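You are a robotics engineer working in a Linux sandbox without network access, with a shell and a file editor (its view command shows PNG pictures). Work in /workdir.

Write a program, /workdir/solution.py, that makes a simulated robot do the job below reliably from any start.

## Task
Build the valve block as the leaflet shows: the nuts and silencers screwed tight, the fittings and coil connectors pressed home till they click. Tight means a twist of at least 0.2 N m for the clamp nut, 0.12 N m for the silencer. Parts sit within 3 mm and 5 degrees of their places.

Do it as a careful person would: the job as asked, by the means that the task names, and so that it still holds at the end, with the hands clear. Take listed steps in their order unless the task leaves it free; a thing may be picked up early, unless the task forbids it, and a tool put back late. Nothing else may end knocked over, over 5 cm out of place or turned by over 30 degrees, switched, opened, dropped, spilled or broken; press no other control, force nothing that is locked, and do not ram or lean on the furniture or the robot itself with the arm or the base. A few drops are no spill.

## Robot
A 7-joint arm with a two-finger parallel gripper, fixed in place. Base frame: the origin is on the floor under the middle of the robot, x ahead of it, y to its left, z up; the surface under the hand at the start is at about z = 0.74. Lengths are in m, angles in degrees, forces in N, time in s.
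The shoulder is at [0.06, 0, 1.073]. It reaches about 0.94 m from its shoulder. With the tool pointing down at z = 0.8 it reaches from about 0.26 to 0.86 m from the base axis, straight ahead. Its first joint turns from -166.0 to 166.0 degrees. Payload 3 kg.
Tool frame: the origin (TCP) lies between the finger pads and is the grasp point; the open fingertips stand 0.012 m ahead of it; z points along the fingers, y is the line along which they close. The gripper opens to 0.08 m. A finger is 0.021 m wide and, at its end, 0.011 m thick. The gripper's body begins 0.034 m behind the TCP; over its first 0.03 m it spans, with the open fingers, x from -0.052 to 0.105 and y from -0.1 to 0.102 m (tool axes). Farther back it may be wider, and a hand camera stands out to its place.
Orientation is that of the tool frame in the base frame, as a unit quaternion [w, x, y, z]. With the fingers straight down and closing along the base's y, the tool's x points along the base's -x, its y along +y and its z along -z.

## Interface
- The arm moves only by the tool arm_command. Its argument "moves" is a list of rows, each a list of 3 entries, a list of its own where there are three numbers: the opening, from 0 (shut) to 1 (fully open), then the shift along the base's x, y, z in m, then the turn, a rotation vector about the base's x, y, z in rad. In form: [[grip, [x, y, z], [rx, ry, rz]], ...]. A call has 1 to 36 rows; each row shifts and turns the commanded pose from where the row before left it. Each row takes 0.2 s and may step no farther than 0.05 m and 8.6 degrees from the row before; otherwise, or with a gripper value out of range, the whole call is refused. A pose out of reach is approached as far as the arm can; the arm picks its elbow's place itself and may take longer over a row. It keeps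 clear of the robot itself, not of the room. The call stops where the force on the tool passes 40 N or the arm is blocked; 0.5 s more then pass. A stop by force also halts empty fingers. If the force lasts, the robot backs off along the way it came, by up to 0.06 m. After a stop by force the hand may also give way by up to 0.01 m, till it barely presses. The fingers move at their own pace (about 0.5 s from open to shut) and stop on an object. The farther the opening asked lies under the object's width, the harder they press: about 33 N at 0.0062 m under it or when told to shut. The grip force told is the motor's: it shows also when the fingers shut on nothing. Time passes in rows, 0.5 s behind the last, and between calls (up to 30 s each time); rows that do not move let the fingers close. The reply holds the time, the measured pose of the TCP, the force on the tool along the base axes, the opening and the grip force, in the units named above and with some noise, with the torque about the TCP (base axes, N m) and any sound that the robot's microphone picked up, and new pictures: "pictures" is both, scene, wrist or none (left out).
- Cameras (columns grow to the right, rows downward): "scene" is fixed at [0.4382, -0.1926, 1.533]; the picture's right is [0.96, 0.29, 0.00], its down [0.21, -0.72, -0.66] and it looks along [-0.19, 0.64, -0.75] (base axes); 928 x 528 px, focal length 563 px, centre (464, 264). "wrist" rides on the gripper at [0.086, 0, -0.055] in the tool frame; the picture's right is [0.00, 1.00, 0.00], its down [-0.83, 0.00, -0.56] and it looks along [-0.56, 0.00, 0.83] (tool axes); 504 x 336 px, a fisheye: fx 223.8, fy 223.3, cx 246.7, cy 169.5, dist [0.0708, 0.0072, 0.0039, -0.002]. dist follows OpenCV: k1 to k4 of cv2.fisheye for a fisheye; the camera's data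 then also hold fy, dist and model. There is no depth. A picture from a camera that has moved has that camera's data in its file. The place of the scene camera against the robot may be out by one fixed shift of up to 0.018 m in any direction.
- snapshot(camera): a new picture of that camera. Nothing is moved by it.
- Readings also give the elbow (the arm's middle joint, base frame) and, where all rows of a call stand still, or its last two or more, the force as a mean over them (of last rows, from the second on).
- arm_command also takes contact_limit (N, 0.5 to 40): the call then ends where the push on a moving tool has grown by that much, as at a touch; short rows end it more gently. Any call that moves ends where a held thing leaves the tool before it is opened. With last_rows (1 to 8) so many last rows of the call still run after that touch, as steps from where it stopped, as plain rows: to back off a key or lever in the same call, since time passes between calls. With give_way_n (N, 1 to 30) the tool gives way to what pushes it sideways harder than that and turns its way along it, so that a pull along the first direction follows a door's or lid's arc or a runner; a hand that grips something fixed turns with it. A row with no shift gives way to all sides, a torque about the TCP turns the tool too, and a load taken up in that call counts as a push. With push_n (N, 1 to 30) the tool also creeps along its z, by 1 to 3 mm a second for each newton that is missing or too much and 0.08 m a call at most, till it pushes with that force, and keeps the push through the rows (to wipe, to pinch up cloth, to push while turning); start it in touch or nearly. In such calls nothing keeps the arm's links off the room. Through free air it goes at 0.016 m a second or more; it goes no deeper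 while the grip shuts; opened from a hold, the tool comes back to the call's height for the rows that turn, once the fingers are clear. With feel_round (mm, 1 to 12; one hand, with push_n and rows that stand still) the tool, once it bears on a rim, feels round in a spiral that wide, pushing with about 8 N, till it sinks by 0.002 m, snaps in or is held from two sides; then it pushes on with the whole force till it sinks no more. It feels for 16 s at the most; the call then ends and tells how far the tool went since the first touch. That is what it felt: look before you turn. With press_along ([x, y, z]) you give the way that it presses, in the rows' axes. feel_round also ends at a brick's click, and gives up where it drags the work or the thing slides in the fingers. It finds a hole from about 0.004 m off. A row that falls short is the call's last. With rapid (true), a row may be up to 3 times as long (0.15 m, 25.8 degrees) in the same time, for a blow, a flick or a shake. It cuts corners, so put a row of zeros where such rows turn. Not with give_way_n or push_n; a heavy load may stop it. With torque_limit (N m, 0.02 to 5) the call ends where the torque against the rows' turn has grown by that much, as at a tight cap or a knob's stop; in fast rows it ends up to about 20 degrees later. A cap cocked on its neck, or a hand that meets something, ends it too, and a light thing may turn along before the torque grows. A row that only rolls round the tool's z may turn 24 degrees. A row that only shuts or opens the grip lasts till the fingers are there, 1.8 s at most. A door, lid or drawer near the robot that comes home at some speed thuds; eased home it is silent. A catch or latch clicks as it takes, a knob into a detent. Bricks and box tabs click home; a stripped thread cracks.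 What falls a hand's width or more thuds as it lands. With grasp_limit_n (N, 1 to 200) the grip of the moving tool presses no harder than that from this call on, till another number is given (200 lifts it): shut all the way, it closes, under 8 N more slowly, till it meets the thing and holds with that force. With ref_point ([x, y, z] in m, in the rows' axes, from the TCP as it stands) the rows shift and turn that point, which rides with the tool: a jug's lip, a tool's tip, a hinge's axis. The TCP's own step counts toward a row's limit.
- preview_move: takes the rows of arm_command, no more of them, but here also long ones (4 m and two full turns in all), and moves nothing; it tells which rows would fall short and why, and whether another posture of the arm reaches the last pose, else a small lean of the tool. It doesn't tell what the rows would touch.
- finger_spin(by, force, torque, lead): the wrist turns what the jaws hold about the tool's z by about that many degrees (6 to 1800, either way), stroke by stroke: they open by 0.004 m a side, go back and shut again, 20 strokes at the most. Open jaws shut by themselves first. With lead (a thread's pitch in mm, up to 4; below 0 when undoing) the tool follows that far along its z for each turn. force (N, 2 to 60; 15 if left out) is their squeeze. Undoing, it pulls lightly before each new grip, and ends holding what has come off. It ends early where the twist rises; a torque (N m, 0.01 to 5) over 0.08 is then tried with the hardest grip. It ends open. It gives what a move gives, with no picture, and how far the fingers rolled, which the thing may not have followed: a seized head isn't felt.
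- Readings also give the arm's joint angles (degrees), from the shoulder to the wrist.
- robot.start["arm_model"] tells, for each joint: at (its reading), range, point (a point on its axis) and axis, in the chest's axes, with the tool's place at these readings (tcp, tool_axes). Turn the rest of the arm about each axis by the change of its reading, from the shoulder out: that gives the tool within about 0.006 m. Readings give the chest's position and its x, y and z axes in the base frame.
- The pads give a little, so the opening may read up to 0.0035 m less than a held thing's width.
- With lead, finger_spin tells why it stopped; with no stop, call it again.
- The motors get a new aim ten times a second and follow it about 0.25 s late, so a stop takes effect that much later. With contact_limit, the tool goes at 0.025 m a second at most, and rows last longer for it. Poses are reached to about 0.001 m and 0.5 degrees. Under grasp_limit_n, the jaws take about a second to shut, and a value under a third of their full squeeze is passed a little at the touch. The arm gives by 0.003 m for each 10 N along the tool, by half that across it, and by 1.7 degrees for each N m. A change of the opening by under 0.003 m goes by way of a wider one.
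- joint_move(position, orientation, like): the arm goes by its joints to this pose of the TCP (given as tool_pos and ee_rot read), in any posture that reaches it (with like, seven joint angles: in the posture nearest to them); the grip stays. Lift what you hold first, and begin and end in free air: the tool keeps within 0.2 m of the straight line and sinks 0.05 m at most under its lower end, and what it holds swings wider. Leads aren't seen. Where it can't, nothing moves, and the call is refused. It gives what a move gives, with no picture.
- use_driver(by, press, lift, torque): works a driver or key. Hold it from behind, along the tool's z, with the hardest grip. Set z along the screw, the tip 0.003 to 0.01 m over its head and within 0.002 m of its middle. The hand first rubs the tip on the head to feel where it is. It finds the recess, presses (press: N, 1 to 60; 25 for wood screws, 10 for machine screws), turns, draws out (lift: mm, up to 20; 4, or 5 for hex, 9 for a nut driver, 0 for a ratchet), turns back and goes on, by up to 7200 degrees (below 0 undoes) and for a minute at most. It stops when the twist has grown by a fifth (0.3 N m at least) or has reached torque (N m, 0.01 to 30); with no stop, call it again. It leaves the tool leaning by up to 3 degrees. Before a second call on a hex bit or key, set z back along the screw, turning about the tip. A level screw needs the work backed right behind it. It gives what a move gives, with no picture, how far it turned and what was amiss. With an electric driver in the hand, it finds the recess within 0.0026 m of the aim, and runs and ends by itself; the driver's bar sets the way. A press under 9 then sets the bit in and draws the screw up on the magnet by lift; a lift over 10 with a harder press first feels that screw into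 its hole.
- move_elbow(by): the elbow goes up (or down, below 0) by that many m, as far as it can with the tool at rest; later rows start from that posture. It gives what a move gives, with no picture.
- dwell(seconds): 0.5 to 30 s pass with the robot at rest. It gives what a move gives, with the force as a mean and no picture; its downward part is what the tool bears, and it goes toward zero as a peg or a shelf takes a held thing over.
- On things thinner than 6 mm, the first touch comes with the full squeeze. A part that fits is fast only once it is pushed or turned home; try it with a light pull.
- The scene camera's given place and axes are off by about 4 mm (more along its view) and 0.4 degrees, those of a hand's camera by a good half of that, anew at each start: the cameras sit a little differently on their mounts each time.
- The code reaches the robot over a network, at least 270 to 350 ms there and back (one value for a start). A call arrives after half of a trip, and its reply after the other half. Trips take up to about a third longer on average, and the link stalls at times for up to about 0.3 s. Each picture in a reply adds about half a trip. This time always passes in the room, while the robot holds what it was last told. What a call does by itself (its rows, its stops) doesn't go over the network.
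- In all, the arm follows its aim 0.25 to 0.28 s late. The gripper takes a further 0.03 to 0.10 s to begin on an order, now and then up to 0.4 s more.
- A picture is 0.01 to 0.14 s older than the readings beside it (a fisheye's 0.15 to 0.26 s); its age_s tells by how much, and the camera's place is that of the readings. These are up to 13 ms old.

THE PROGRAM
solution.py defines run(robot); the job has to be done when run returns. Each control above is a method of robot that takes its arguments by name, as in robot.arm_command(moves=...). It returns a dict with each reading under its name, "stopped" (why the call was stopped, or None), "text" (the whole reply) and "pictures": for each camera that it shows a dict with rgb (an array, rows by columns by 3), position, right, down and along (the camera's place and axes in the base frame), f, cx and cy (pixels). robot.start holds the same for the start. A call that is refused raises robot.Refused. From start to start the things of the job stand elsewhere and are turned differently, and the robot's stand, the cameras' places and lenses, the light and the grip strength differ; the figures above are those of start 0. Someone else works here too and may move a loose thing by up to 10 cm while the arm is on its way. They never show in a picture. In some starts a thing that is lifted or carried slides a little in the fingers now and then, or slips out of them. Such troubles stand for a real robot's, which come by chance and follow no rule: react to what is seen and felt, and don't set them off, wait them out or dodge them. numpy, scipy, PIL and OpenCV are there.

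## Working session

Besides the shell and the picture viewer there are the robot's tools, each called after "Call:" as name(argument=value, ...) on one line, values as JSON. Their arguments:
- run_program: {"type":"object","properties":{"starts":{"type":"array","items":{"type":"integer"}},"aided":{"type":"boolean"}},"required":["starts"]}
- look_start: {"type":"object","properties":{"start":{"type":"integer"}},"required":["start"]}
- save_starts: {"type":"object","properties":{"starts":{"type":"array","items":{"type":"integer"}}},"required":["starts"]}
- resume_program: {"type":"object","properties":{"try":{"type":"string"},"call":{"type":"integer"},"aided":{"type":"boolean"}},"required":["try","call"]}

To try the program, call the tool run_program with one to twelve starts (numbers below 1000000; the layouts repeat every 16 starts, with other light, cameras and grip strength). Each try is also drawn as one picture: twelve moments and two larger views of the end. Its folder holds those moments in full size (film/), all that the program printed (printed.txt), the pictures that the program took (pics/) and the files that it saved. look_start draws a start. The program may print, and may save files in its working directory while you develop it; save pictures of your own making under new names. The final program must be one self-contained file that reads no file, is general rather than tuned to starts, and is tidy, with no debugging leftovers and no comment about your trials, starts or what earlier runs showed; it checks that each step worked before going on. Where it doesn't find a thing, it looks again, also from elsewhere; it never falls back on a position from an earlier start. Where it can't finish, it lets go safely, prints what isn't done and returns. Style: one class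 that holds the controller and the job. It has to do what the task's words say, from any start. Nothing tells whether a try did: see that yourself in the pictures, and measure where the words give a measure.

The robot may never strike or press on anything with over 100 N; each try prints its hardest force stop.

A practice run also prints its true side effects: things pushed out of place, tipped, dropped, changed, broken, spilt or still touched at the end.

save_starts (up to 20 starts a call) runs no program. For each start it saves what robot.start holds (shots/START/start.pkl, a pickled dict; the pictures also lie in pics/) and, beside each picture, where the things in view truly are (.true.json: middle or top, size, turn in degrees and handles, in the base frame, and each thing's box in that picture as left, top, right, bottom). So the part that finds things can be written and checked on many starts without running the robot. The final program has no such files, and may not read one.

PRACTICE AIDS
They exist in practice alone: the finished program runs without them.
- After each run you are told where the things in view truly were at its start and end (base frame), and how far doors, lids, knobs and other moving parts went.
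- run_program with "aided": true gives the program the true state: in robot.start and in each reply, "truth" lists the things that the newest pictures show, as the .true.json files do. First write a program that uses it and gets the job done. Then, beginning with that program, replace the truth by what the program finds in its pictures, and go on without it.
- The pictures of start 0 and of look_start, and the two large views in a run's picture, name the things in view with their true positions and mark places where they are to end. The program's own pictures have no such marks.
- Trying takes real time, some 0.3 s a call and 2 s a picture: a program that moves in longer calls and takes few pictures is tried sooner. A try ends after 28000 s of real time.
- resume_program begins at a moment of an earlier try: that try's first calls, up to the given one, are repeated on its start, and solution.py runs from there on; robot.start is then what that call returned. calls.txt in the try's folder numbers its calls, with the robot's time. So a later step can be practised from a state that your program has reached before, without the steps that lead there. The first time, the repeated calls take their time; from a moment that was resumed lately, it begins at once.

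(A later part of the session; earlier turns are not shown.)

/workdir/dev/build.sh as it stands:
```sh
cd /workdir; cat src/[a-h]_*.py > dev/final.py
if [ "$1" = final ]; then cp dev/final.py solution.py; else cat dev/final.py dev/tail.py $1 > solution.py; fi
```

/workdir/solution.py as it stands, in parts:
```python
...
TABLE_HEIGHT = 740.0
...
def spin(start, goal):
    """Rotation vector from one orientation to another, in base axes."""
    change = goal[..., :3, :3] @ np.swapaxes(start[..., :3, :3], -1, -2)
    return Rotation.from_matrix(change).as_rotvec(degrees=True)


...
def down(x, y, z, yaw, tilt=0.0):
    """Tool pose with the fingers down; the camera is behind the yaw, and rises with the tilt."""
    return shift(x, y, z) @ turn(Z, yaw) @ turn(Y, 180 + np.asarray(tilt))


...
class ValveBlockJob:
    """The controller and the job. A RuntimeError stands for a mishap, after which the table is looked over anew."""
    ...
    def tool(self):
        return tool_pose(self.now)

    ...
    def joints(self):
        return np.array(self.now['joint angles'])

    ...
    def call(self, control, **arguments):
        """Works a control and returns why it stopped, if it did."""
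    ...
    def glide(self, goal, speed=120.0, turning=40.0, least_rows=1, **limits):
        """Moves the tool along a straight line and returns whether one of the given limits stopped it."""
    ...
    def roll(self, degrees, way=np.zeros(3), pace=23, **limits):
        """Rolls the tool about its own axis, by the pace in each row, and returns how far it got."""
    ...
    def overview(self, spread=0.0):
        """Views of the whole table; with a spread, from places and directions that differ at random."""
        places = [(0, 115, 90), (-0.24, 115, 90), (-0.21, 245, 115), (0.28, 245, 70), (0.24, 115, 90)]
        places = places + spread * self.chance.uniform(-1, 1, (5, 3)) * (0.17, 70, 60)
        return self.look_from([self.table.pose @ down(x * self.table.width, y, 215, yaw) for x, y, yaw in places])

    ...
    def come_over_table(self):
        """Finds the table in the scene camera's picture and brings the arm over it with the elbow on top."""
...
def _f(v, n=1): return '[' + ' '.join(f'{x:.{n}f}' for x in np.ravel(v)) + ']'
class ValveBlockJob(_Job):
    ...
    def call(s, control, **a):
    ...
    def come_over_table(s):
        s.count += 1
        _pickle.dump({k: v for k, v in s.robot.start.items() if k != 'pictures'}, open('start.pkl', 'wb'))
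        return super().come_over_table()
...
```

```bash
cd /workdir; cat dev/tail.py; head -c 5000 runs/032_start313/log.txt; echo ------; head -60 runs/032_start313/calls.txt | cut -c1-330
```

```text
# ---- development logging (not part of the final program) ----
import pickle as _pickle, time as _time, traceback as _traceback, sys as _sys
_Job = ValveBlockJob; _T0 = _time.time()
def _f(v, n=1): return '[' + ' '.join(f'{x:.{n}f}' for x in np.ravel(v)) + ']'
class ValveBlockJob(_Job):
    depth, count = 0, 0
    def say(s, *a):
        if not hasattr(s, 'out'): s.out = open('log.txt', 'a')
        print(' ' * s.depth + ' '.join(map(str, a)), file=s.out, flush=True)
    def rel(s, P):
        M = s.manifold.pose if s.manifold.pose is not None else np.eye(4)
        P = inv(M) @ P
        return _f(P[:3, 3]) + f' lean {np.degrees(np.arccos(np.clip(abs(P[2,2]),0,1))):.0f}{"v" if P[2,2] < 0 else "^"} yaw {np.degrees(np.arctan2(P[1,1], P[0,1])) - 90:.1f}'
    def call(s, control, **a):
        if s.now['t'] > 2300 or _time.time() - _T0 > 75 * 60: raise KeyError('watchdog')
        try: return super().call(control, **a)
        finally:
            s.count += 1; n = s.now
            m = a.get('moves'); mv = f'{len(m)}x {_f(np.sum([r[1] for r in m], 0) * 1000)} r{np.degrees(length(np.sum([r[2] for r in m], 0))):.0f} g{m[0][0] * 80:.0f}' if m else ''
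            lim = ' '.join(f'{k[:5]}={v}' for k, v in a.items() if k not in ('moves', 'position', 'orientation', 'like', 'press_along'))
            extra = ' | '.join(l[:150] for l in n['text'].split('\n') if not l.startswith(('t:', 'tool_pos', 'force', 'torque', 'width', 'grasp_f', 'chest', 'elbow', 'pictures', 'joints allow', 'stops so', 'joint angles', 'ee_rot', 'stopped')))
            s.say(f'#{s.count} {n["t"]:.0f}s {control[:5]} {mv} {lim} -> {s.rel(s.tool)} F{_f(n["force"])} Tz{n["torque"][2]:.2f} w{n["width"] * 1000:.1f} g{n["grasp_force"]:.0f}', 'STOP ' + str(n['stopped'])[:45] if n['stopped'] else '', extra.replace("the force on the tool changed by as much as was asked; the commanded pose now lies on the row's line, as far along as the tool got", 'TOUCH'))
    def state(s):
        return dict(count=s.count, mount=s.mount, tool=s.tool, aim=s.aim, width=s.now['width'], q=s.now['joint angles'], step=s.step,
                    table=s.table and vars(s.table), held=s.held and [t is s.held for t in s.things].index(True), grasp=s.grasp,
                    things=[(t.name, t.pose, t.seat and [k is t.seat for k in s.seats].index(True)) for t in s.things], done=[k.done for k in s.seats])
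    def look(s):
        s.count += 1; view = super().look(); view.count = s.count
        with open('looks.pkl', 'ab') as f: _pickle.dump(s.state(), f)
        s.say(f'#{s.count} look'); return view
    def come_over_table(s):
        s.count += 1
        _pickle.dump({k: v for k, v in s.robot.start.items() if k != 'pictures'}, open('start.pkl', 'wb'))
        return super().come_over_table()
def _describe(s, x):
    if isinstance(x, Record) and hasattr(x, 'shape'): return x.name + (' ' + s.rel(x.pose) if x.pose is not None else '')
    if isinstance(x, Record) and hasattr(x, 'cost'):
        return f'plan {x.part.name} cost {x.cost:.1f} seats {x.seats}' + (f' w{x.width:.0f}/{x.opening:.0f} at {s.rel(x.start @ x.approach)}' if x.cost < np.inf else '')
    if isinstance(x, Record) and hasattr(x, 'place'): return f'seat {x.name} {x.place[0, 3]:.0f}'
    if isinstance(x, tuple) and len(x) == 3: return f'release {s.rel(x[0])} spare {x[1]} end {s.rel(x[2])}'
    if isinstance(x, (bool, np.bool_, float, str)): return f'{x:.3f}' if isinstance(x, float) else str(x)
    return ''
def _wrap(name):
    def method(s, *a, **k):
        s.say(f'>{name}', *(_describe(s, x) for x in a)); s.depth += 1; t0 = _time.process_time(); r = None
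        try:
            r = getattr(_Job, name)(s, *a, **k); return r
        except RuntimeError as e:
            if not hasattr(e, 'told'): e.told = True; s.say('MISHAP', e)
            raise
        finally:
            s.depth -= 1
            if name == 'survey':
                for t in s.things: s.say('   ', _describe(s, t), '' if t.pose is None else _f(apply(t.pose, t.shape.middle) + 740 * Z, 0))
            if name in ('refit_held', 'pick') and s.held: s.say('  grasp', _f(inv(s.grasp)[:3, 3]), _f(inv(s.grasp)[:3, 2], 3))
            if name in _TOLD or r is not None: s.say(f'<{name}', _describe(s, r), *(_describe(s, x) for x in a[:1] if name in _TOLD), f'cpu {_time.process_time() - t0:.1f}')
    setattr(ValveBlockJob, name, method)
_TOLD = ('inspect', 'refit', 'survey', 'get_bearings', 'move')
for _n in 'get_bearings survey inspect refit refit_manifold refit_held plan choose pick park holds_fast press_home insert check_seated screw unscrew leave_in vacate move let_go topple drag check_block choose_place corner_views'.split():
    if hasattr(_Job, _n): _wrap(_n)
_settle = settle
def settle(shape, poses, views, *a, **k):
    m = _settle(shape, poses, views, *a, **k)
    who = _sys._getframe(1)
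    while who.f_code.co_name.startswith('<'): who = who.f_back
    if who.f_code.co_name != 'identify': _job.say(f'  settle q{m.quality:.2f} seen{m.seen:.2f} moved {_f(m.pose[:3, 3] - poses[0][:3, 3])} {_f(spin(poses[0], m.pose))}')
    return m
_identify = identify
def identify(shape, near, views, chance):
    m = _identify(shape, near, views, chance); _job.say(f'  identify q{m.quality:.2f} seen{m.seen:.2f}', _job.rel(m.pose)); return m
def run(robot):
    global _job
    _job = ValveBlockJob(robot)
    try: _job.finish()
    except Exception: _job.say(_traceback.format_exc()); print(_traceback.format_exc()[-600:])
    print('twists', [round(k.twist, 2) for k in _job.seats if k.twist], f'real {_time.time() - _T0:.0f}')
    print(f't {_job.now["t"]:.0f} calls {_job.count} cpu {_time.process_time():.0f}')
#2 10s arm_c 11x [227.0 -90.1 -5.4] r0 g80  -> [325.2 270.6 279.4] lean 0v yaw 0.1 F[0.2 0.1 -0.2] Tz0.01 w80.2 g0  
>get_bearings
 #3 12s joint   -> [325.5 272.0 280.5] lean 0v yaw 0.9 F[0.0 0.1 -0.3] Tz0.00 w80.2 g0  
 #4 14s arm_c 5x [0.0 0.0 -65.0] r0 g80  -> [325.9 271.6 214.7] lean 0v yaw 0.9 F[0.5 0.2 -0.2] Tz0.01 w80.2 g0  
 #5 look
 #6 17s joint   -> [322.6 443.2 215.3] lean 0v yaw 0.9 F[0.5 -0.4 0.2] Tz-0.03 w80.2 g0  
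 #7 look
 #8 19s joint   -> [453.0 423.3 215.0] lean 0v yaw 26.0 F[0.0 0.0 -0.5] Tz0.02 w80.2 g0  
 #9 look
 #10 22s joint   -> [459.2 74.3 214.9] lean 0v yaw -19.2 F[0.6 -0.8 -0.2] Tz0.04 w80.2 g0  
 #11 look
 #12 22s joint   -> [459.2 74.3 214.9] lean 0v yaw -19.2 F[0.6 -0.8 -0.2] Tz0.04 w80.2 g0  
 #13 25s arm_c 2x [0.0 0.0 30.0] r0 g80  -> [458.9 74.1 245.8] lean 0v yaw -19.1 F[-0.2 0.5 -0.4] Tz-0.01 w80.2 g0  
 #14 26s joint   -> [407.2 143.4 245.2] lean 0v yaw -19.1 F[-0.5 -0.7 0.4] Tz0.01 w80.2 g0  
 #15 26s joint   -> [407.2 143.4 245.2] lean 0v yaw -19.1 F[-0.5 -0.7 0.4] Tz0.01 w80.2 g0  
 #16 28s arm_c 3x [0.0 0.0 60.0] r0 g80  -> [407.1 144.1 305.5] lean 0v yaw -19.1 F[0.4 0.3 0.7] Tz0.01 w80.2 g0  
 #17 30s joint   -> [320.1 258.3 305.3] lean 0v yaw -19.1 F[0.5 1.0 0.5] Tz0.02 w80.2 g0  
 #18 30s joint   -> [320.1 258.3 305.3] lean 0v yaw -19.1 F[0.5 1.0 0.5] Tz0.02 w80.2 g0  
 MISHAP the arm finds no way
<get_bearings  cpu 2.4
#20 32s arm_c 2x [5.0 12.8 -25.0] r0 g80  -> [325.3 271.9 280.2] lean 0v yaw -19.1 F[0.0 -0.3 0.3] Tz0.03 w80.2 g0  
>get_bearings
 #21 34s joint   -> [325.3 271.8 280.4] lean 0v yaw 0.9 F[-0.2 0.0 0.7] Tz0.00 w80.2 g0  
 #22 36s arm_c 5x [0.0 0.0 -65.0] r0 g80  -> [325.4 271.7 214.2] lean 0v yaw 1.0 F[0.6 0.2 0.4] Tz-0.02 w80.2 g0  
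 #23 look
 #24 38s joint   -> [322.4 442.7 215.2] lean 0v yaw 1.0 F[-0.6 -0.9 -0.4] Tz0.01 w80.2 g0  
 #25 look
 #26 41s joint   -> [453.2 423.1 214.7] lean 0v yaw 26.1 F[1.0 0.0 -0.2] Tz0.02 w80.2 g0  
 #27 look
 #28 44s joint   -> [458.9 74.1 215.0] lean 0v yaw -19.0 F[-0.8 -0.2 -0.2] Tz0.01 w80.2 g0  
 #29 look
 #30 44s joint   -> [458.9 74.1 215.0] lean 0v yaw -19.0 F[-0.8 -0.2 -0.2] Tz0.01 w80.2 g0  
 #31 47s arm_c 2x [0.0 0.0 30.0] r0 g80  -> [459.0 75.2 246.5] lean 0v yaw -18.9 F[-0.8 0.6 0.2] Tz0.00 w80.2 g0  
 #32 48s joint   -> [406.9 143.5 244.8] lean 0v yaw -19.0 F[-0.1 0.5 -0.7] Tz0.00 w80.2 g0  
 #33 48s joint   -> [406.9 143.5 244.8] lean 0v yaw -19.0 F[-0.1 0.5 -0.7] Tz0.00 w80.2 g0  
 #34 50s arm_c 3x [0.0 0.0 60.0] r0 g80  -> [408.0 144.9 304.5] lean 0v yaw -18.9 F[-0.7 -0.1 -0.2] Tz0.05 w80.2 g0  
 #35 52s joint   -> [319.9 259.1 304.7] lean 0v yaw -19.0 F[-0.2 1.0 -0.2] Tz-0.01 w80.2 g0  
 #36 52s joint   -> [319.9 259.1 304.7] lean 0v yaw -19.0 F[-0.2 1.0 -0.2] Tz-0.01 w80.2 g0  
 MISHAP the arm finds no way
<get_bearings  cpu 2.3
#38 54s arm_c 2x [5.5 13.1 -25.0] r0 g80  -> [324.8 271.9 280.7] lean 0v yaw -18.9 F[-1.1 0.2 0.0] Tz0.00 w80.2 g0  
>get_bearings
 #39 56s joint   -> [325.4 271.3 279.8] lean 0v yaw 1.0 F[0.7 0.0 0.3] Tz0.02 w80.2 g0  
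 #40 58s arm_c 5x [0.0 0.0 -65.0] r0 g80  -> [325.8 272.1 215.1] lean 0v yaw 0.8 F[0.5 -0.1 0.0] Tz-0.02 w80.2 g0  
 #41 look
 #42 60s joint   -> [322.4 442.9 214.6] lean 0v yaw 1.1 F[0.2 -0.6 -0.3] Tz-0.01 w80.2 g0  
 #43 look
 #44 63s joint   -> [453.5 423.0 215.0] lean 0v yaw 25.9 F[0.9 -0.5 -0.1] Tz0.02 w80.2 g0  
 #45 look
 #46 66s joint   -> [459.4 74.1 215.0] lean 0v yaw -19.1 F[0.0 0.6 0.2] Tz0.01 w80.2 g0  
 #47 look
 #48 66s joint   -> [459.4 74.1 215.0] lean 0v yaw -19.1 F[0.0 0.6 0.2] Tz0.01 w80.2 g0  
 #49 69s arm_c 2x [0.0 0.0 30.0] r0 g80  -> [458.7 73.6 245.6] lean 0v yaw -19.1 F[-0.3 -0.4 -0.3] Tz0.02 w80.2 g0  
 #50 70s joint   -> [407.3 143.7 245.0] lean 0v yaw -19.1 F[0.8 0.7 -0.2] Tz0.02 w80.2 g0  
 #51 70s joint   -> [407.3 143.7 245.0] lean 0v yaw -19.1 F[0.8 0.7 -0.2] Tz0.02 w80.2 g0  
 #52 72s arm_c 3x [0.0 0.0 60.0] r0 g80  -> [407.3 144.0 305.7] lean 0v yaw -19.1 F[-0.8 -1.0 0.4] Tz0.00 w80.2 g0  
 #53 74s joint   -> [320.0 259.1 305.0] lean 0v yaw -19.1 F[-0.4 -0.1 -0.2] Tz-0.01 w80.2 g0  
 #54 74s joint   -> [320.0 259.1 305.0] lean 0v yaw -19.1 F[-0.4 -0.1 -0.2] Tz-0.01 w80.2 g0  
 MISHAP the arm finds no way
<get_bearings  cpu 2.2
#56 76s arm_c 2x [5.4 13.1 -25.0] r0 g80  -> [325.3 271.9 280.4] lean 0v yaw -19.1 F[-0.4 -0.1 0.5] Tz-0.03 w80.2 g0  
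>get_bearings
 #57 78s joint   -> [325.1 271.9 280.5] lean 0v yaw 1.0 F[0.1 0.1 0.1] Tz-0.01 w80.2 g0  
 #58 80s arm_c 5x [0.0 0.0 -65.0] r0 g80  -> [326.1 271.7 214.4] lean 0v yaw 0.8 F[0.0 -0.6 0.1] Tz0.03 w80.2 g0  
 #59 look
 #60 82s joint   -> [322.2 442.4 215.1] lean 0v yaw 0.8 F[-0.4 -0.4 0.1] Tz-0.01 w80.2 g0  
 #61 look
 #62 85s joint   -> [452.8 423.3 214.3] lean 0v yaw 25.8 F[0.2 -0.6 0.3] Tz0.03 w80.2 g0  
 #63 look
 #64 88s joint   -> [459.1 73.6 214.8] lean 0v yaw -18.9 F[0.6 -0.7 -0.3] Tz0.04 w80.2 g0  
 #65 look
 #66 88s joint   -> [459.1 73.6 214.8] lean 0v yaw -18.9 F[0.6 -0.7 -0.3] Tz0.04 w80.2 g0  
 #67 91s arm_c 2x [0.0 0.0 30.0] r0 g80  -> [458.3 75.1 245.5] l------
1 6.4 s snapshot
2 10.0 s arm_command
3 11.9 s joint_move
4 13.8 s arm_command
5 14.1 s snapshot
6 16.6 s joint_move
7 16.9 s snapshot
8 19.3 s joint_move
9 19.6 s snapshot
10 22.2 s joint_move
11 22.5 s snapshot
12 25.0 s arm_command
13 26.3 s joint_move
14 28.1 s arm_command
15 29.8 s joint_move
16 30.4 s snapshot
17 32.1 s arm_command
18 34.0 s joint_move
19 35.8 s arm_command
20 36.1 s snapshot
21 38.3 s joint_move
22 38.7 s snapshot
23 41.2 s joint_move
24 41.5 s snapshot
25 44.3 s joint_move
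26 44.6 s snapshot
27 47.0 s arm_command
28 48.3 s joint_move
29 50.2 s arm_command
30 51.7 s joint_move
31 52.3 s snapshot
32 54.0 s arm_command
33 55.8 s joint_move
34 57.6 s arm_command
35 58.0 s snapshot
36 60.3 s joint_move
37 60.7 s snapshot
38 63.0 s joint_move
39 63.4 s snapshot
40 66.1 s joint_move
41 66.4 s snapshot
42 68.8 s arm_command
43 70.2 s joint_move
44 72.0 s arm_command
45 73.7 s joint_move
46 74.3 s snapshot
47 75.9 s arm_command
48 77.8 s joint_move
49 79.6 s arm_command
50 80.0 s snapshot
51 82.5 s joint_move
52 82.8 s snapshot
53 85.2 s joint_move
54 85.6 s snapshot
55 88.1 s joint_move
56 88.4 s snapshot
57 90.7 s arm_command
58 92.1 s joint_move
59 94.0 s arm_command
60 95.5 s joint_move
```

```bash
cd /workdir; cat src/g_plan.py; cat src/a_geometry.py | head -80
```

```text
# Grasps

RELEASE_GAP = 7
STEP = 8  # the turn between two readings of the twist
PATIENCE = 40  # for work without headway, in moves; a mishap counts as four


def handling(holds, symmetry, entry, push, rest=0, lean=33, thread=None,
             steady=True, topples=False, askew=40, clicks=False):
    """How a kind of part is grasped and seated.

    Each hold is the axis along which the fingers close, a width, the middle of the contact and a cost. The
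    part looks the same after a turn by its symmetry. At a cost the hand may come askew; the part then turns
    square between the fingers. The part meets its seat at the entry height and, pushed, sinks to its rest.
    On the table it may stand steadily or not, and may have to be toppled from its edge onto its foot.
    """
    holds = [(*middle, *90 * np.cross(Y, axis), width, cost) for axis, width, middle, cost in holds]
    pad_spots = (0, 7, 0), (0, 3, 1), (0, 9.5, 2), (5, 7, 2), (-5, 7, 2), (5, 9.5, 3), (-5, 9.5, 3)
    gaps = [(16, 0, 0, 0), (9, 0, 0, 2.5), (5, 0, 0, 7)]
    gaps += [(gap, side * slant, side * skew, askew)
             for gap, slant, skew in ((16, 20, 0), (14, 0, 20), (24, 0, 30)) for side in (-1, 1)]
    table = np.array([(*hold, flip, tilt, *spot, *gap) for hold, flip, tilt, spot, gap
                      in product(holds, (0, 180), range(-180, 180, 10), pad_spots, gaps)])
    width, cost, flip, tilt, aside, ahead, off_middle, gap, slant, skew, awkward = table.T[6:]
    contacts, pads = motion(table[:, :6]) @ down(0, 0, 0, flip, tilt), shift(-aside, 0, -ahead)
    return Record(grasps=contacts @ pads, approaches=contacts @ turn(X, slant) @ turn(Z, skew) @ pads,
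                  square=slant + skew == 0, widths=width, openings=width + gap, costs=cost + off_middle + awkward,
                  twins=turn(Z, np.arange(0, 360, symmetry)), entry=entry, push=push, rest=rest, lean=lean,
                  thread=thread, steady=steady, topples=topples, clicks=clicks)


def make_handlings():
    """A thread has the degrees it runs, the tool's height over the seat, the twist needed and the twist aimed at."""
    block = [(Y, 56, (0, 0, 15), 0.5), (Z, 26.2, (0, -12, 13), 4), (X, 22, (0, 0, 20), 4)]
    block += [(X, 22, (0, y, 16), 1 + abs(y) / 8) for y in (-12, 0, 12)]
    valve = handling(block + [(Y, 20.9, (0, 17.3, 33.5), 0), (X, 20.8, (0, 17.3, 33.5), 2)], 360, 8, 12, askew=18)
    bar = [(Y, 16, (x, 0, 7), abs(x) / 12) for x in (0, 9, 16, 23, -16, 35, -35, 50, -50)]
    bar += [(Y, 16, (x, 0, 8.5), 4) for x in (0, 16, -16)] + [(Z, 9.7, (x, 1, 5), abs(x) / 12) for x in (0, 30, -30)]
    silencer = [(Y, 24.4, (0, 0, 19), 0), (Y, 18.6, (0, 0, 34), 6), (Z, 46.5, (0, 0, 23), 9)]
    fitting = [(Y, 14, (0, 0, 19.5), 0), (Y, 14, (0, 0, 24), 1), (Z, 32, (0, 0, 16), 9)]
    return {
        'silencer': handling(silencer, 15, 7, 4, 3, steady=False,
                             thread=Record(run=1060, height=29, needed=0.12, aim=0.17)),
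        'fitting': handling(fitting, 15, 9, 10, steady=False, clicks=True),
        'red valve': valve, 'green valve': valve, 'blue valve': valve,
        'blanking block': handling(block, 180, 8, 12, askew=18),
        'clamp bar': handling(bar, 180, 23, 10, lean=12, topples=True, askew=np.inf),
        'nut': handling([(Y, 26.8, (0, 0, 8), 0), (Z, 16, (0, 0, 8), 9)], 15, 14, 4, 6,
                        thread=Record(run=2100, height=18, needed=0.2, aim=0.29)),
        'connector': handling([(Y, 21.6, (0, 0, 12), 0), (Z, 26, (0, 0, 13), 9)], 90, 7, 10, askew=18, clicks=True),
    }


def is_tight(thread, twists):
    """Whether the twist has twice passed its aim, or is as much as the fingers can give before they slip."""
    return (sum(twist > thread.aim for twist in twists) > 1
            or len(twists) > (12 if max(twists, default=0) > 1.2 * thread.needed else 40))


def make_seats():
    """The places on the manifold, with the leaflet's steps that fill them."""
    steps = ([('silencer', *port, 24) for port in SILENCER_PORTS],
             [('fitting', *port, 22) for port in FITTING_PORTS],
             [(name, x, 16, BLOCK_TOP) for name, x in STATIONS.items()],
             [('clamp bar', 0, 10, 57.5)],
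             [('nut', *stud, 67.5) for stud in STUDS],
             [('connector', x, 33.3, BLOCK_TOP + 40) for name, x in STATIONS.items() if 'valve' in name])
    return [Record(name=name, place=shift(*place), step=number, part=None, done=False, turned=0.0, twist=None)
            for number, step in enumerate(steps, 2) for name, *place in step]


def fits_in_hand(part, index):
    """Whether a grasp leaves the part touched by the pads alone."""
    kind, opening = part.kind, round(part.kind.openings[index])
    closing, coming = hand_points(round(kind.widths[index] + 4), opening), hand_points(opening, opening)
    points = np.r_[apply(kind.grasps[index], closing[length(closing) < 130]),
                   apply(kind.approaches[index], coming[length(coming) < 130])]
    return all((points @ body.planes[:, :3].T + body.planes[:, 3]).max(1).min() > 1.2 for body in part.shape.solids)


def releasing_hand(width):
    return hand_points(round(width), round(width + RELEASE_GAP))


def least_lean(grasps, poses, limit, extras=0.0):
    """For each grasp, the least that its lean costs with the part at any of the poses."""
    ways, index = np.unique(grasps[:, :3, 2].round(4), axis=0, return_inverse=True)
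    return (lean_costs(-ways @ poses[:, 2, :3].T, limit) + extras).min(1, initial=np.inf)[index.ravel()]


def plan_move(arm, ground, part, pose, goals=None, extras=0.0, lean=MAX_LEAN, cap=np.inf):
    """The cheapest grasp that works where a part lies and, if there are goals, at one of them."""
    kind, starts = part.kind, pose @ part.kind.twins
    ahead = np.zeros(len(kind.costs)) if goals is None else least_lean(kind.grasps, goals, lean, extras)
    bounds = kind.costs + least_lean(kind.approaches, starts, MAX_LEAN) + ahead
    best, order = Record(part=part, cost=np.inf), np.argsort(bounds)
    for batch in np.split(order, range(24, len(order), 24)):
        batch = batch[bounds[batch] < cap - 0.7]
        if not len(batch):
            break
        hands = [hand_points(round(kind.widths[index]), round(kind.openings[index])) for index in batch]
        tools = starts @ kind.approaches[batch, None]
        repeats = sum((length(tools[..., :3, 3] - failed[:3, 3]) < 8) & (abs(tools[..., :3, 1] @ failed[:3, 1]) > 0.9)
                      for failed in part.failures)
        picks = rate(arm, ground, tools, hands, kind.costs[batch, None] + 8 * repeats, cap=cap)
        costs = np.where(picks.min(1) + ahead[batch] < cap, picks.min(1), np.inf)
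        fit = [row for row in np.flatnonzero(costs < cap) if fits_in_hand(part, batch[row])]
        if fit and goals is not None:
            costs[fit] = rate(arm, ground, goals @ kind.grasps[batch[fit], None],
                              map(releasing_hand, kind.widths[batch[fit]]), costs[fit, None] + extras, lean, cap).min(1)
        if fit and costs[fit].min() < cap:
            row = fit[costs[fit].argmin()]
            index, cap = batch[row], costs[row]
            best = Record(part=part, cost=cap, start=starts[picks[row].argmin()], square=kind.square[index],
                          approach=kind.approaches[index], grasp=kind.grasps[index],
                          width=kind.widths[index], opening=kind.openings[index])
    return best


def plan_drag(arm, ground, part, hub):
    """Tool poses between which the shut fingers, pressed on a low part, can draw it off a hub and into the open."""
    corners, tilts = apply(part.pose, part.shape.corners), np.array([[0], [-25], [25], [45]])
    peak = corners[corners[:, 2] > corners[:, 2].max() - 1].mean(0)
    tools = (down(*peak, np.arange(0, 360, 20), tilts) @ shift(10 * np.sign(tilts), 0, -12)).reshape(-1, 4, 4)
    joints, headings = postures(arm, ground, tools)[0], turn(Z, np.arange(0, 360, 20)[:, None])
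    paths = headings @ shift(np.linspace(0, 45, 6)) @ inv(headings)
    space = ground.space[cells(ground, paths @ part.pose, part.shape.edges.points)[0]]
    gains = space[:, -1].clip(max=80).mean(1) + length(apply(paths[:, -1], peak) - hub).clip(max=200) / 4
    free = np.flatnonzero((space.min((1, 2)) >= min(space[0, 0].min(), 3)) & (np.ptp(corners[:, 2]) < 30))
    for path in paths[free[np.argsort(-gains[free])]]:
        costs = sum(rate(arm, ground, step @ tools[None], [hand_points(0, 0)])[0] for step in path)
        last, reached = solve(arm, path[-1] @ tools, joints)
        costs[~reached | (room(ground, links(arm, last)[:, 5], arm.wrist) < len(MARGINS))] = np.inf
        if costs.min() < np.inf:
            return path[[0, -1]] @ tools[costs.argmin()]
    raise RuntimeError(f'no way to take hold of the {part.name}')


def set_on(height, poses, corners):
    """Poses moved up or down till the lowest of some corners is at a height."""
    return shift(z=height - apply(poses, corners)[..., 2].min(-1)) @ poses


def table_places(arm, ground, table, part):
    """Open places for each way a part can rest and head, with costs that favour it upright.

    Each is a pose at which the part is let go, perhaps tipped a little, and the pose into which it falls.
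    """
    across, along = np.meshgrid(np.linspace(-0.4, 0.4, 21) * table.width, np.arange(40, 0.7 * table.depth, 25))
    spots = (table.pose @ shift(across.T, along.T)).reshape(3, -1, 4, 4)
    awkward = ((length(spots[..., :2, 3] - arm.pivots[0, :2]) - 520) / 120) ** 2
    corners, outline = part.shape.corners, part.shape.edges.points[::len(part.shape.edges.points) // 40]
    rests = part.shape.rests[0 if part.kind.steady else 1:1 if part.kind.topples else None]
    for rest, yaw in product(rests, range(0, 360, 30)):
        ends = spots @ turn(Z, yaw) @ rest
        space = ground.space[cells(ground, ends, outline)[0]].min(-1)
        crowding = np.where(space > 10, 250 / (space + 1), np.inf) + awkward
        best = range(3), crowding.argmin(1)
        width, depth, height = np.ptp(apply(rest, corners), axis=0)
        tips = [(X, 0)] + [(axis, tip) for axis, base in ((X, depth), (Y, width)) for tip in (-30, -20, 20, 30)
                           if base < 60 and abs(tip) < 0.8 * np.degrees(np.arctan2(base, height))]
        tips += [(X, tip) for tip in (-66, 66) if part.kind.topples]
        for axis, tip in tips:
            releases = set_on(3 * (abs(tip) > 45), spots[best] @ turn(Z, yaw) @ turn(axis, tip) @ rest, corners)
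            yield from zip(releases, ends[best], crowding[best] + 25 * (1 - rest[2, 2]) + abs(tip) / 4)


def holder_places(ground, holder, part):
    """The like for a part that has no foot to stand on, with its stub in a free hole of the holder."""
    shoulder = np.concatenate([body.corners for body in part.shape.solids[1:]])
    for hole in HOLDER_HOLES:
        frames = holder.pose @ shift(*hole) @ turn(Z, np.arange(0, 360, 30))
        ends = set_on(HOLDER_TOP, frames, shoulder)
        if room(ground, shift(z=14) @ ends[:1], part.shape.edges.points)[0] > 2:
            for tip in range(-20, 21, 10):
                releases = set_on(HOLDER_TOP, frames @ turn(Y, tip) @ shift(z=-3.7), shoulder)
                yield from zip(releases, ends, [5 + abs(tip) / 4] * len(ends))
"""Builds the valve block: silencers, fittings, valves, clamp bar, nuts, coil connectors.

Lengths are in mm and angles in degrees. Poses are 4 x 4 matrices in the base frame, lowered
so that the table top is z = 0. Things are modelled as sets of convex solids; the same models
serve to find them in the pictures and to keep the hand clear of them.
"""
from functools import lru_cache
from itertools import product
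from types import SimpleNamespace as Record

import cv2
import numpy as np
from scipy.spatial import ConvexHull
from scipy.spatial.transform import Rotation

TABLE_HEIGHT = 740.0
OVERHANG = 27.0  # how far the arm may stand out over a table edge that has a wall behind it
GIVE = 0.3  # how far the arm yields to a newton along the tool
X, Y, Z = np.eye(3)
inv = np.linalg.inv


# Poses

def motion(steps):
    """Poses from rows of a shift and a rotation vector."""
    steps = np.asarray(steps, float)
    poses = np.tile(np.eye(4), steps.shape[:-1] + (1, 1))
    turns = Rotation.from_rotvec(steps[..., 3:].reshape(-1, 3), degrees=True).as_matrix()
    poses[..., :3, :3] = turns.reshape(steps.shape[:-1] + (3, 3))
    poses[..., :3, 3] = steps[..., :3]
    return poses


def shift(x=0.0, y=0.0, z=0.0):
    return motion(np.stack(np.broadcast_arrays(x, y, z, 0, 0, 0), -1))


def turn(axis, degrees):
    return motion(np.multiply.outer(degrees, np.r_[0, 0, 0, axis]))


def apply(poses, points):
    """Points moved by a pose, or by each of several poses."""
    moved = points @ np.swapaxes(poses[..., :3, :3], -1, -2)
    return moved + (poses[..., None, :3, 3] if np.ndim(points) > 1 else poses[..., :3, 3])


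def stepped(pose, way, swing):
    """A pose shifted, and turned about its own origin, in base axes."""
    return shift(*pose[:3, 3] + way) @ motion(np.r_[0, 0, 0, swing]) @ shift(*-pose[:3, 3]) @ pose


def spin(start, goal):
    """Rotation vector from one orientation to another, in base axes."""
    change = goal[..., :3, :3] @ np.swapaxes(start[..., :3, :3], -1, -2)
    return Rotation.from_matrix(change).as_rotvec(degrees=True)


def length(vectors):
    return np.linalg.norm(vectors, axis=-1)


def unit(vectors):
    return vectors / (length(vectors)[..., None] + 1e-9)


def down(x, y, z, yaw, tilt=0.0):
    """Tool pose with the fingers down; the camera is behind the yaw, and rises with the tilt."""
    return shift(x, y, z) @ turn(Z, yaw) @ turn(Y, 180 + np.asarray(tilt))


# Solids and shapes

def solid(colour, corners):
    """Convex solid with its bounding planes, triangles, and edges with the faces that meet there."""
    corners = np.array(corners, float)
    hull = ConvexHull(corners)
    face, side = np.nonzero(hull.neighbors > np.arange(len(hull.simplices))[:, None])
    meeting = hull.equations[np.c_[face, hull.neighbors[face, side]], :3]
```

```bash
cd /workdir; cat > dev/probe_ref.py <<'EOF'

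def run(robot):
    global _job
    _job = j = ValveBlockJob(robot)
    j.come_over_table()
    print('table', j.table.width, j.table.depth, _f(j.table.pose[:2].ravel(), 2))
    old = robot.joint_move
    def tried(goal, joints):
        position = (goal[:3, 3] + TABLE_HEIGHT * Z) / 1000
        orientation = np.roll(Rotation.from_matrix(goal[:3, :3]).as_quat(), 1)
        try:
            r = j.call('joint_move', position=position.tolist(), orientation=orientation.tolist(), like=joints.tolist())
            j.aim = goal
            print('ok', _f(goal[:3, 3]), _f(joints), '->', _f(j.joints))
            return True
        except robot.Refused as e:
            print('REFUSED', _f(goal[:3, 3]), _f(joints), 'from', _f(j.joints), e)
            return False
    j.swing = tried
    try: j.overview(0)
    except RuntimeError as e: print(e)
    goal = j.table.pose @ down(0.24 * j.table.width, 115, 215, 90)
    way, sw = goal[:3, 3] - j.aim[:3, 3], spin(j.aim, goal)
    r = robot.preview_move(moves=[[1, (way / 1000).tolist(), np.radians(sw).tolist()]])
    print(r['text'][:700])
    try: j.glide(goal)
    except RuntimeError as e: print(e)
    print(_f(j.tool[:3, 3]), _f(j.joints), _f(goal[:3, 3]))
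    print(robot.start['arm_model']['range'])
EOF
sh dev/build.sh dev/probe_ref.py; grep -c . solution.py
```

```text
1624
```

Call:
run_program(starts=[313], aided=true)

```text
start 313: the program ran to its end; ended at 31 s after 20 calls; force stops 0; side effects: none; picture: runs/033_start313/film.png
truly, at the start (base frame, m): solenoid valve middle [0.5, 0.583, 0.763], turned 177.0 degrees; solenoid valve middle [0.542, 0.384, 0.763], turned -114.0 degrees; blanking block middle [0.572, 0.521, 0.753], turned 41.0 degrees; solenoid valve middle [0.283, 0.471, 0.763], turned 129.0 degrees; clamp bar middle [0.456, 0.276, 0.757], turned -91.0 degrees; clamp nut middle [0.551, 0.081, 0.748], turned -152.0 degrees; clamp nut middle [0.508, 0.16, 0.748], turned 161.0 degrees; silencer middle [0.5, -0.014, 0.763], turned 34.0 degrees; silencer middle [0.632, -0.028, 0.763], turned -116.0 degrees; push-in fitting middle [0.546, 0.228, 0.756], turned 67.0 degrees; push-in fitting middle [0.234, 0.097, 0.756], turned 4.0 degrees; push-in fitting middle [0.529, 0.337, 0.756], turned -32.0 degrees; coil connector middle [0.375, 0.562, 0.753], turned -92.0 degrees; coil connector middle [0.511, 0.271, 0.753], turned -17.0 degrees; coil connector middle [0.351, 0.487, 0.753], turned -33.0 degrees; valve manifold middle [0.34, 0.265, 0.78], turned -90.0 degrees
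truly, at the end (base frame, m): solenoid valve middle [0.5, 0.583, 0.763], turned 177.0 degrees; solenoid valve middle [0.542, 0.384, 0.763], turned -114.0 degrees; blanking block middle [0.572, 0.521, 0.753], turned 41.0 degrees; solenoid valve middle [0.283, 0.471, 0.763], turned 129.0 degrees; clamp bar middle [0.456, 0.276, 0.757], turned -91.0 degrees; clamp nut middle [0.551, 0.081, 0.748], turned -152.0 degrees; clamp nut middle [0.508, 0.16, 0.748], turned 161.0 degrees; silencer middle [0.5, -0.014, 0.763], turned 34.0 degrees; silencer middle [0.632, -0.028, 0.763], turned -116.0 degrees; push-in fitting middle [0.546, 0.228, 0.756], turned 67.0 degrees; push-in fitting middle [0.234, 0.097, 0.756], turned 4.0 degrees; push-in fitting middle [0.529, 0.337, 0.756], turned -32.0 degrees; coil connector middle [0.375, 0.562, 0.753], turned -92.0 degrees; coil connector middle [0.511, 0.271, 0.753], turned -17.0 degrees; coil connector middle [0.351, 0.487, 0.753], turned -33.0 degrees; parts holder middle [0.365, 0.02, 0.748], turned -90.0 degrees
table 712.3490707165082 630.2283486306437 [0.02 1.00 0.00 210.79 -1.00 0.02 0.00 270.08]
ok [325.8 272.0 280.0] [45.7 -25.9 -0.0 153.0 0.0 52.8 44.7] -> [44.6 -25.9 1.0 153.1 0.7 52.8 44.3]
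ok [323.0 442.9 215.0] [59.3 3.6 -0.0 132.7 -0.0 43.6 58.4] -> [48.7 3.7 10.6 132.8 -0.9 43.6 59.1]
ok [453.3 423.7 215.0] [47.1 13.1 -0.0 119.6 0.0 47.2 21.2] -> [44.2 13.1 3.1 119.7 -1.0 47.1 21.9]
ok [459.0 74.7 215.0] [10.6 -13.7 -0.0 153.1 0.0 40.7 29.7] -> [10.6 -13.9 0.0 153.1 -0.1 40.6 29.7]
REFUSED [328.6 101.0 215.0] [-44.0 -89.6 69.5 166.0 70.0 94.4 -31.8] from [10.6 -13.9 0.0 153.1 -0.1 40.6 29.7] it found no way there; nothing moved
ok [407.1 143.6 245.0] [21.7 -23.1 0.9 156.5 0.5 46.6 41.2] -> [21.4 -23.1 1.2 156.5 0.3 46.5 41.4]
REFUSED [322.3 160.8 245.0] [-40.8 -93.5 66.0 160.2 68.4 101.2 -23.3] from [21.4 -23.1 1.2 156.5 0.3 46.5 41.4] it found no way there; nothing moved
ok [320.4 258.9 305.0] [41.8 -30.6 2.9 152.8 1.8 57.8 62.5] -> [39.4 -30.6 5.3 152.8 3.0 57.8 61.4]
REFUSED [312.6 254.7 305.0] [-40.7 -93.4 59.9 146.7 65.9 108.9 -11.5] from [39.4 -30.6 5.3 152.8 3.0 57.8 61.4] it found no way there; nothing moved
the arm finds no way
every row is in reach
[328.4 102.0 214.3] [30.5 -39.2 -12.2 172.9 -10.8 46.1 27.3] [328.6 101.0 215.0]
[[-164.0, 164.0], [-99.0, 99.0], [-164.0, 164.0], [6.0, 174.0], [-164.0, 164.0], [-33.0, 179.0], [-209.0, 119.0]]
```

```bash
cd /workdir; cat > dev/refs.py <<'EOF'
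import glob, re, sys
for f in sorted(glob.glob('/workdir/runs/0[2-9]*/log.txt')):
    lines = open(f).read().split('\n'); prev = None; ctx = ''; n = {}
    for l in lines:
        s = l.strip()
        if s.startswith('>') and not s.startswith(('>plan', '>refit', '>let_go')): ctx = s[:28]
        m = re.match(r'#(\d+) (\d+)s (\w+).*-> (.*)', s)
        if m:
            if m[3] == 'joint' and prev == (m[2], m[4]): n[ctx] = n.get(ctx, 0) + 1
            prev = (m[2], m[4])
    mis = [l.strip() for l in lines if 'MISHAP' in l and 'way' in l]
    if n or mis: print(f.split('/')[3], n, mis[:4], len(mis))
EOF
python3 dev/refs.py; grep -h MISHAP runs/029*/log.txt runs/032*/log.txt | sed 's/^ *//' | sort | uniq -c
```

```text
020_start160 {} ['MISHAP no way to take hold of the silencer', 'MISHAP no way to take hold of the silencer', 'MISHAP no way to take hold of the silencer', 'MISHAP no way to take hold of the silencer'] 10
020_start173 {'>park': 1} ['MISHAP joint_move was refused: it found no way there; nothing moved'] 1
020_start174 {} ['MISHAP no clear way for the hand'] 1
023_start165 {'>insert': 1} ['MISHAP joint_move was refused: it found no way there; nothing moved'] 1
023_start179 {} ['MISHAP no way to take hold of the connector', 'MISHAP no way to take hold of the connector', 'MISHAP no way to take hold of the connector', 'MISHAP no way to take hold of the connector'] 7
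023_start181 {'>insert': 1} ['MISHAP joint_move was refused: it found no way there; nothing moved'] 1
023_start184 {'>insert': 1} ['MISHAP joint_move was refused: it found no way there; nothing moved', 'MISHAP no way to take hold of the blanking block'] 2
023_start185 {'>inspect fitting [168.0 -104': 1} ['MISHAP joint_move was refused: it found no way there; nothing moved', 'MISHAP no clear way for the hand', 'MISHAP no clear way for the hand', 'MISHAP no clear way for the hand'] 7
024_start185 {'>inspect fitting [167.9 -105': 3, '>inspect fitting [167.4 -105': 2, '>inspect fitting [167.3 -105': 2, '>inspect fitting [167.8 -105': 3} ['MISHAP the arm finds no way', 'MISHAP the arm finds no way', 'MISHAP the arm finds no way', 'MISHAP the arm finds no way'] 4
024_start187 {} ['MISHAP no clear way for the hand'] 1
024_start205 {'>choose_place': 3} ['MISHAP the arm finds no way'] 1
029_start301 {'>choose_place': 1} [] 0
029_start303 {} ['MISHAP no way to take hold of the green valve', 'MISHAP no way to take hold of the green valve', 'MISHAP no way to take hold of the green valve', 'MISHAP no way to take hold of the green valve'] 5
029_start307 {} ['MISHAP no way to take hold of the fitting', 'MISHAP no way to take hold of the fitting', 'MISHAP no way to take hold of the fitting'] 3
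032_start313 {'>get_bearings': 42} ['MISHAP the arm finds no way', 'MISHAP the arm finds no way', 'MISHAP the arm finds no way', 'MISHAP the arm finds no way'] 14
032_start317 {'>choose_place': 1} [] 0
032_start323 {} ['MISHAP no way to take hold of the fitting'] 1
033_start313 {'': 3} [] 0
      4 MISHAP no way to take hold of the fitting
      5 MISHAP no way to take hold of the green valve
     14 MISHAP the arm finds no way
      2 MISHAP the blanking block is not where it was
      1 MISHAP the blue valve slid down in the fingers
      2 MISHAP the clamp bar is not where it was
      3 MISHAP the clamp bar slipped out of the fingers
      1 MISHAP the connector slipped out of the fingers
      1 MISHAP the green valve slid down in the fingers
      2 MISHAP the green valve slipped out of the fingers
      1 MISHAP the hand met something
      1 MISHAP the red valve slipped out of the fingers
```

```bash
cd /workdir; grep -n -B6 -A3 MISHAP runs/032_start319/log.txt | cut -c1-200; cat dev/ed.py
```

```text
486-  #247 477s arm_c 3x [0.0 0.0 12.0] r0 g0 conta=10 -> [43.1 135.1 37.9] lean 0v yaw -183.5 F[0.5 -0.2 -0.9] Tz-0.03 w14.9 g39  
487-   grasp [-9.2 0.0 14.8] [-0.000 -0.000 -1.000]
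488- >park
489-  >choose_place
490-  <choose_place release [279.5 250.8 0.1] lean 0^ yaw -90.2 spare 0 end [279.5 250.8 0.1] lean 0^ yaw -90.2 cpu 1.2
491-  #248 481s arm_c 4x [0.0 0.0 92.0] r0 g0  -> [42.6 134.8 129.9] lean 0v yaw -183.5 F[0.6 -0.4 -0.6] Tz0.02 w0.0 g30  
492:  MISHAP the clamp bar slipped out of the fingers
493-<move  plan clamp bar cost 24.0 seats False w16/32 at [43.6 135.5 26.0] lean 0v yaw -183.2 cpu 7.4
494-#249 483s arm_c 4x [0.0 0.0 20.0] r0 g7  -> [43.3 135.8 150.0] lean 0v yaw -183.5 F[0.0 0.8 -0.2] Tz0.01 w6.0 g0  
495-#250 484s arm_c 1x [0.0 0.0 0.0] r0 g7  -> [43.3 136.0 150.2] lean 0v yaw -183.5 F[-0.2 0.0 0.3] Tz0.00 w6.0 g0  mean force: [0.0, 0.14, -0.23]
--
864-  #392 786s arm_c 3x [0.0 0.0 12.0] r0 g0 conta=10 -> [89.1 148.8 40.1] lean 0v yaw -172.4 F[0.2 -0.6 -1.4] Tz0.00 w15.0 g39  
865-   grasp [-54.6 0.0 16.1] [-0.000 -0.000 -1.000]
866- >park
867-  >choose_place
868-  <choose_place release [-194.0 102.1 0.1] lean 0^ yaw 30.0 spare 0 end [-194.0 102.1 0.1] lean 0^ yaw 30.0 cpu 1.4
869-  #393 788s arm_c 2x [0.0 0.0 39.7] r0 g0  -> [88.8 148.5 80.1] lean 0v yaw -172.4 F[0.1 -0.2 0.4] Tz0.00 w0.0 g30  
870:  MISHAP the clamp bar slipped out of the fingers
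871-<move  plan clamp bar cost 26.4 seats False w16/32 at [89.6 150.6 27.0] lean 0v yaw -172.5 cpu 10.1
872-#394 790s arm_c 4x [0.0 0.0 20.0] r0 g7  -> [88.5 149.3 99.9] lean 0v yaw -172.4 F[0.9 -0.4 0.5] Tz-0.03 w5.9 g0  
873-#395 792s arm_c 2x [0.0 0.0 39.9] r0 g7  -> [89.1 149.8 139.8] lean 0v yaw -172.4 F[0.1 -0.6 0.8] Tz0.02 w5.9 g0  
import re
def sub(f, old, new, n=1):
    p=f'/workdir/src/{f}.py'; s=open(p).read()
    assert s.count(old)>=1, (f, old[:60]); assert n!=1 or s.count(old)==1, ('many', old[:60])
    open(p,'w').write(s.replace(old,new))
def defn(f, name, new):
    """replace a whole def (function or method)"""
    p=f'/workdir/src/{f}.py'; s=open(p).read()
    m=re.search(rf'^( *)def {name}\(.*?(?=^\1(?:def |@|# |class )|^(?:def |@|# |class )|\Z)', s, re.S|re.M); assert m, name
    tail=re.search(r'\n*\Z', m[0])[0]
    open(p,'w').write(s[:m.start()]+(new.strip('\n')+tail if new else '')+s[m.end():])
```

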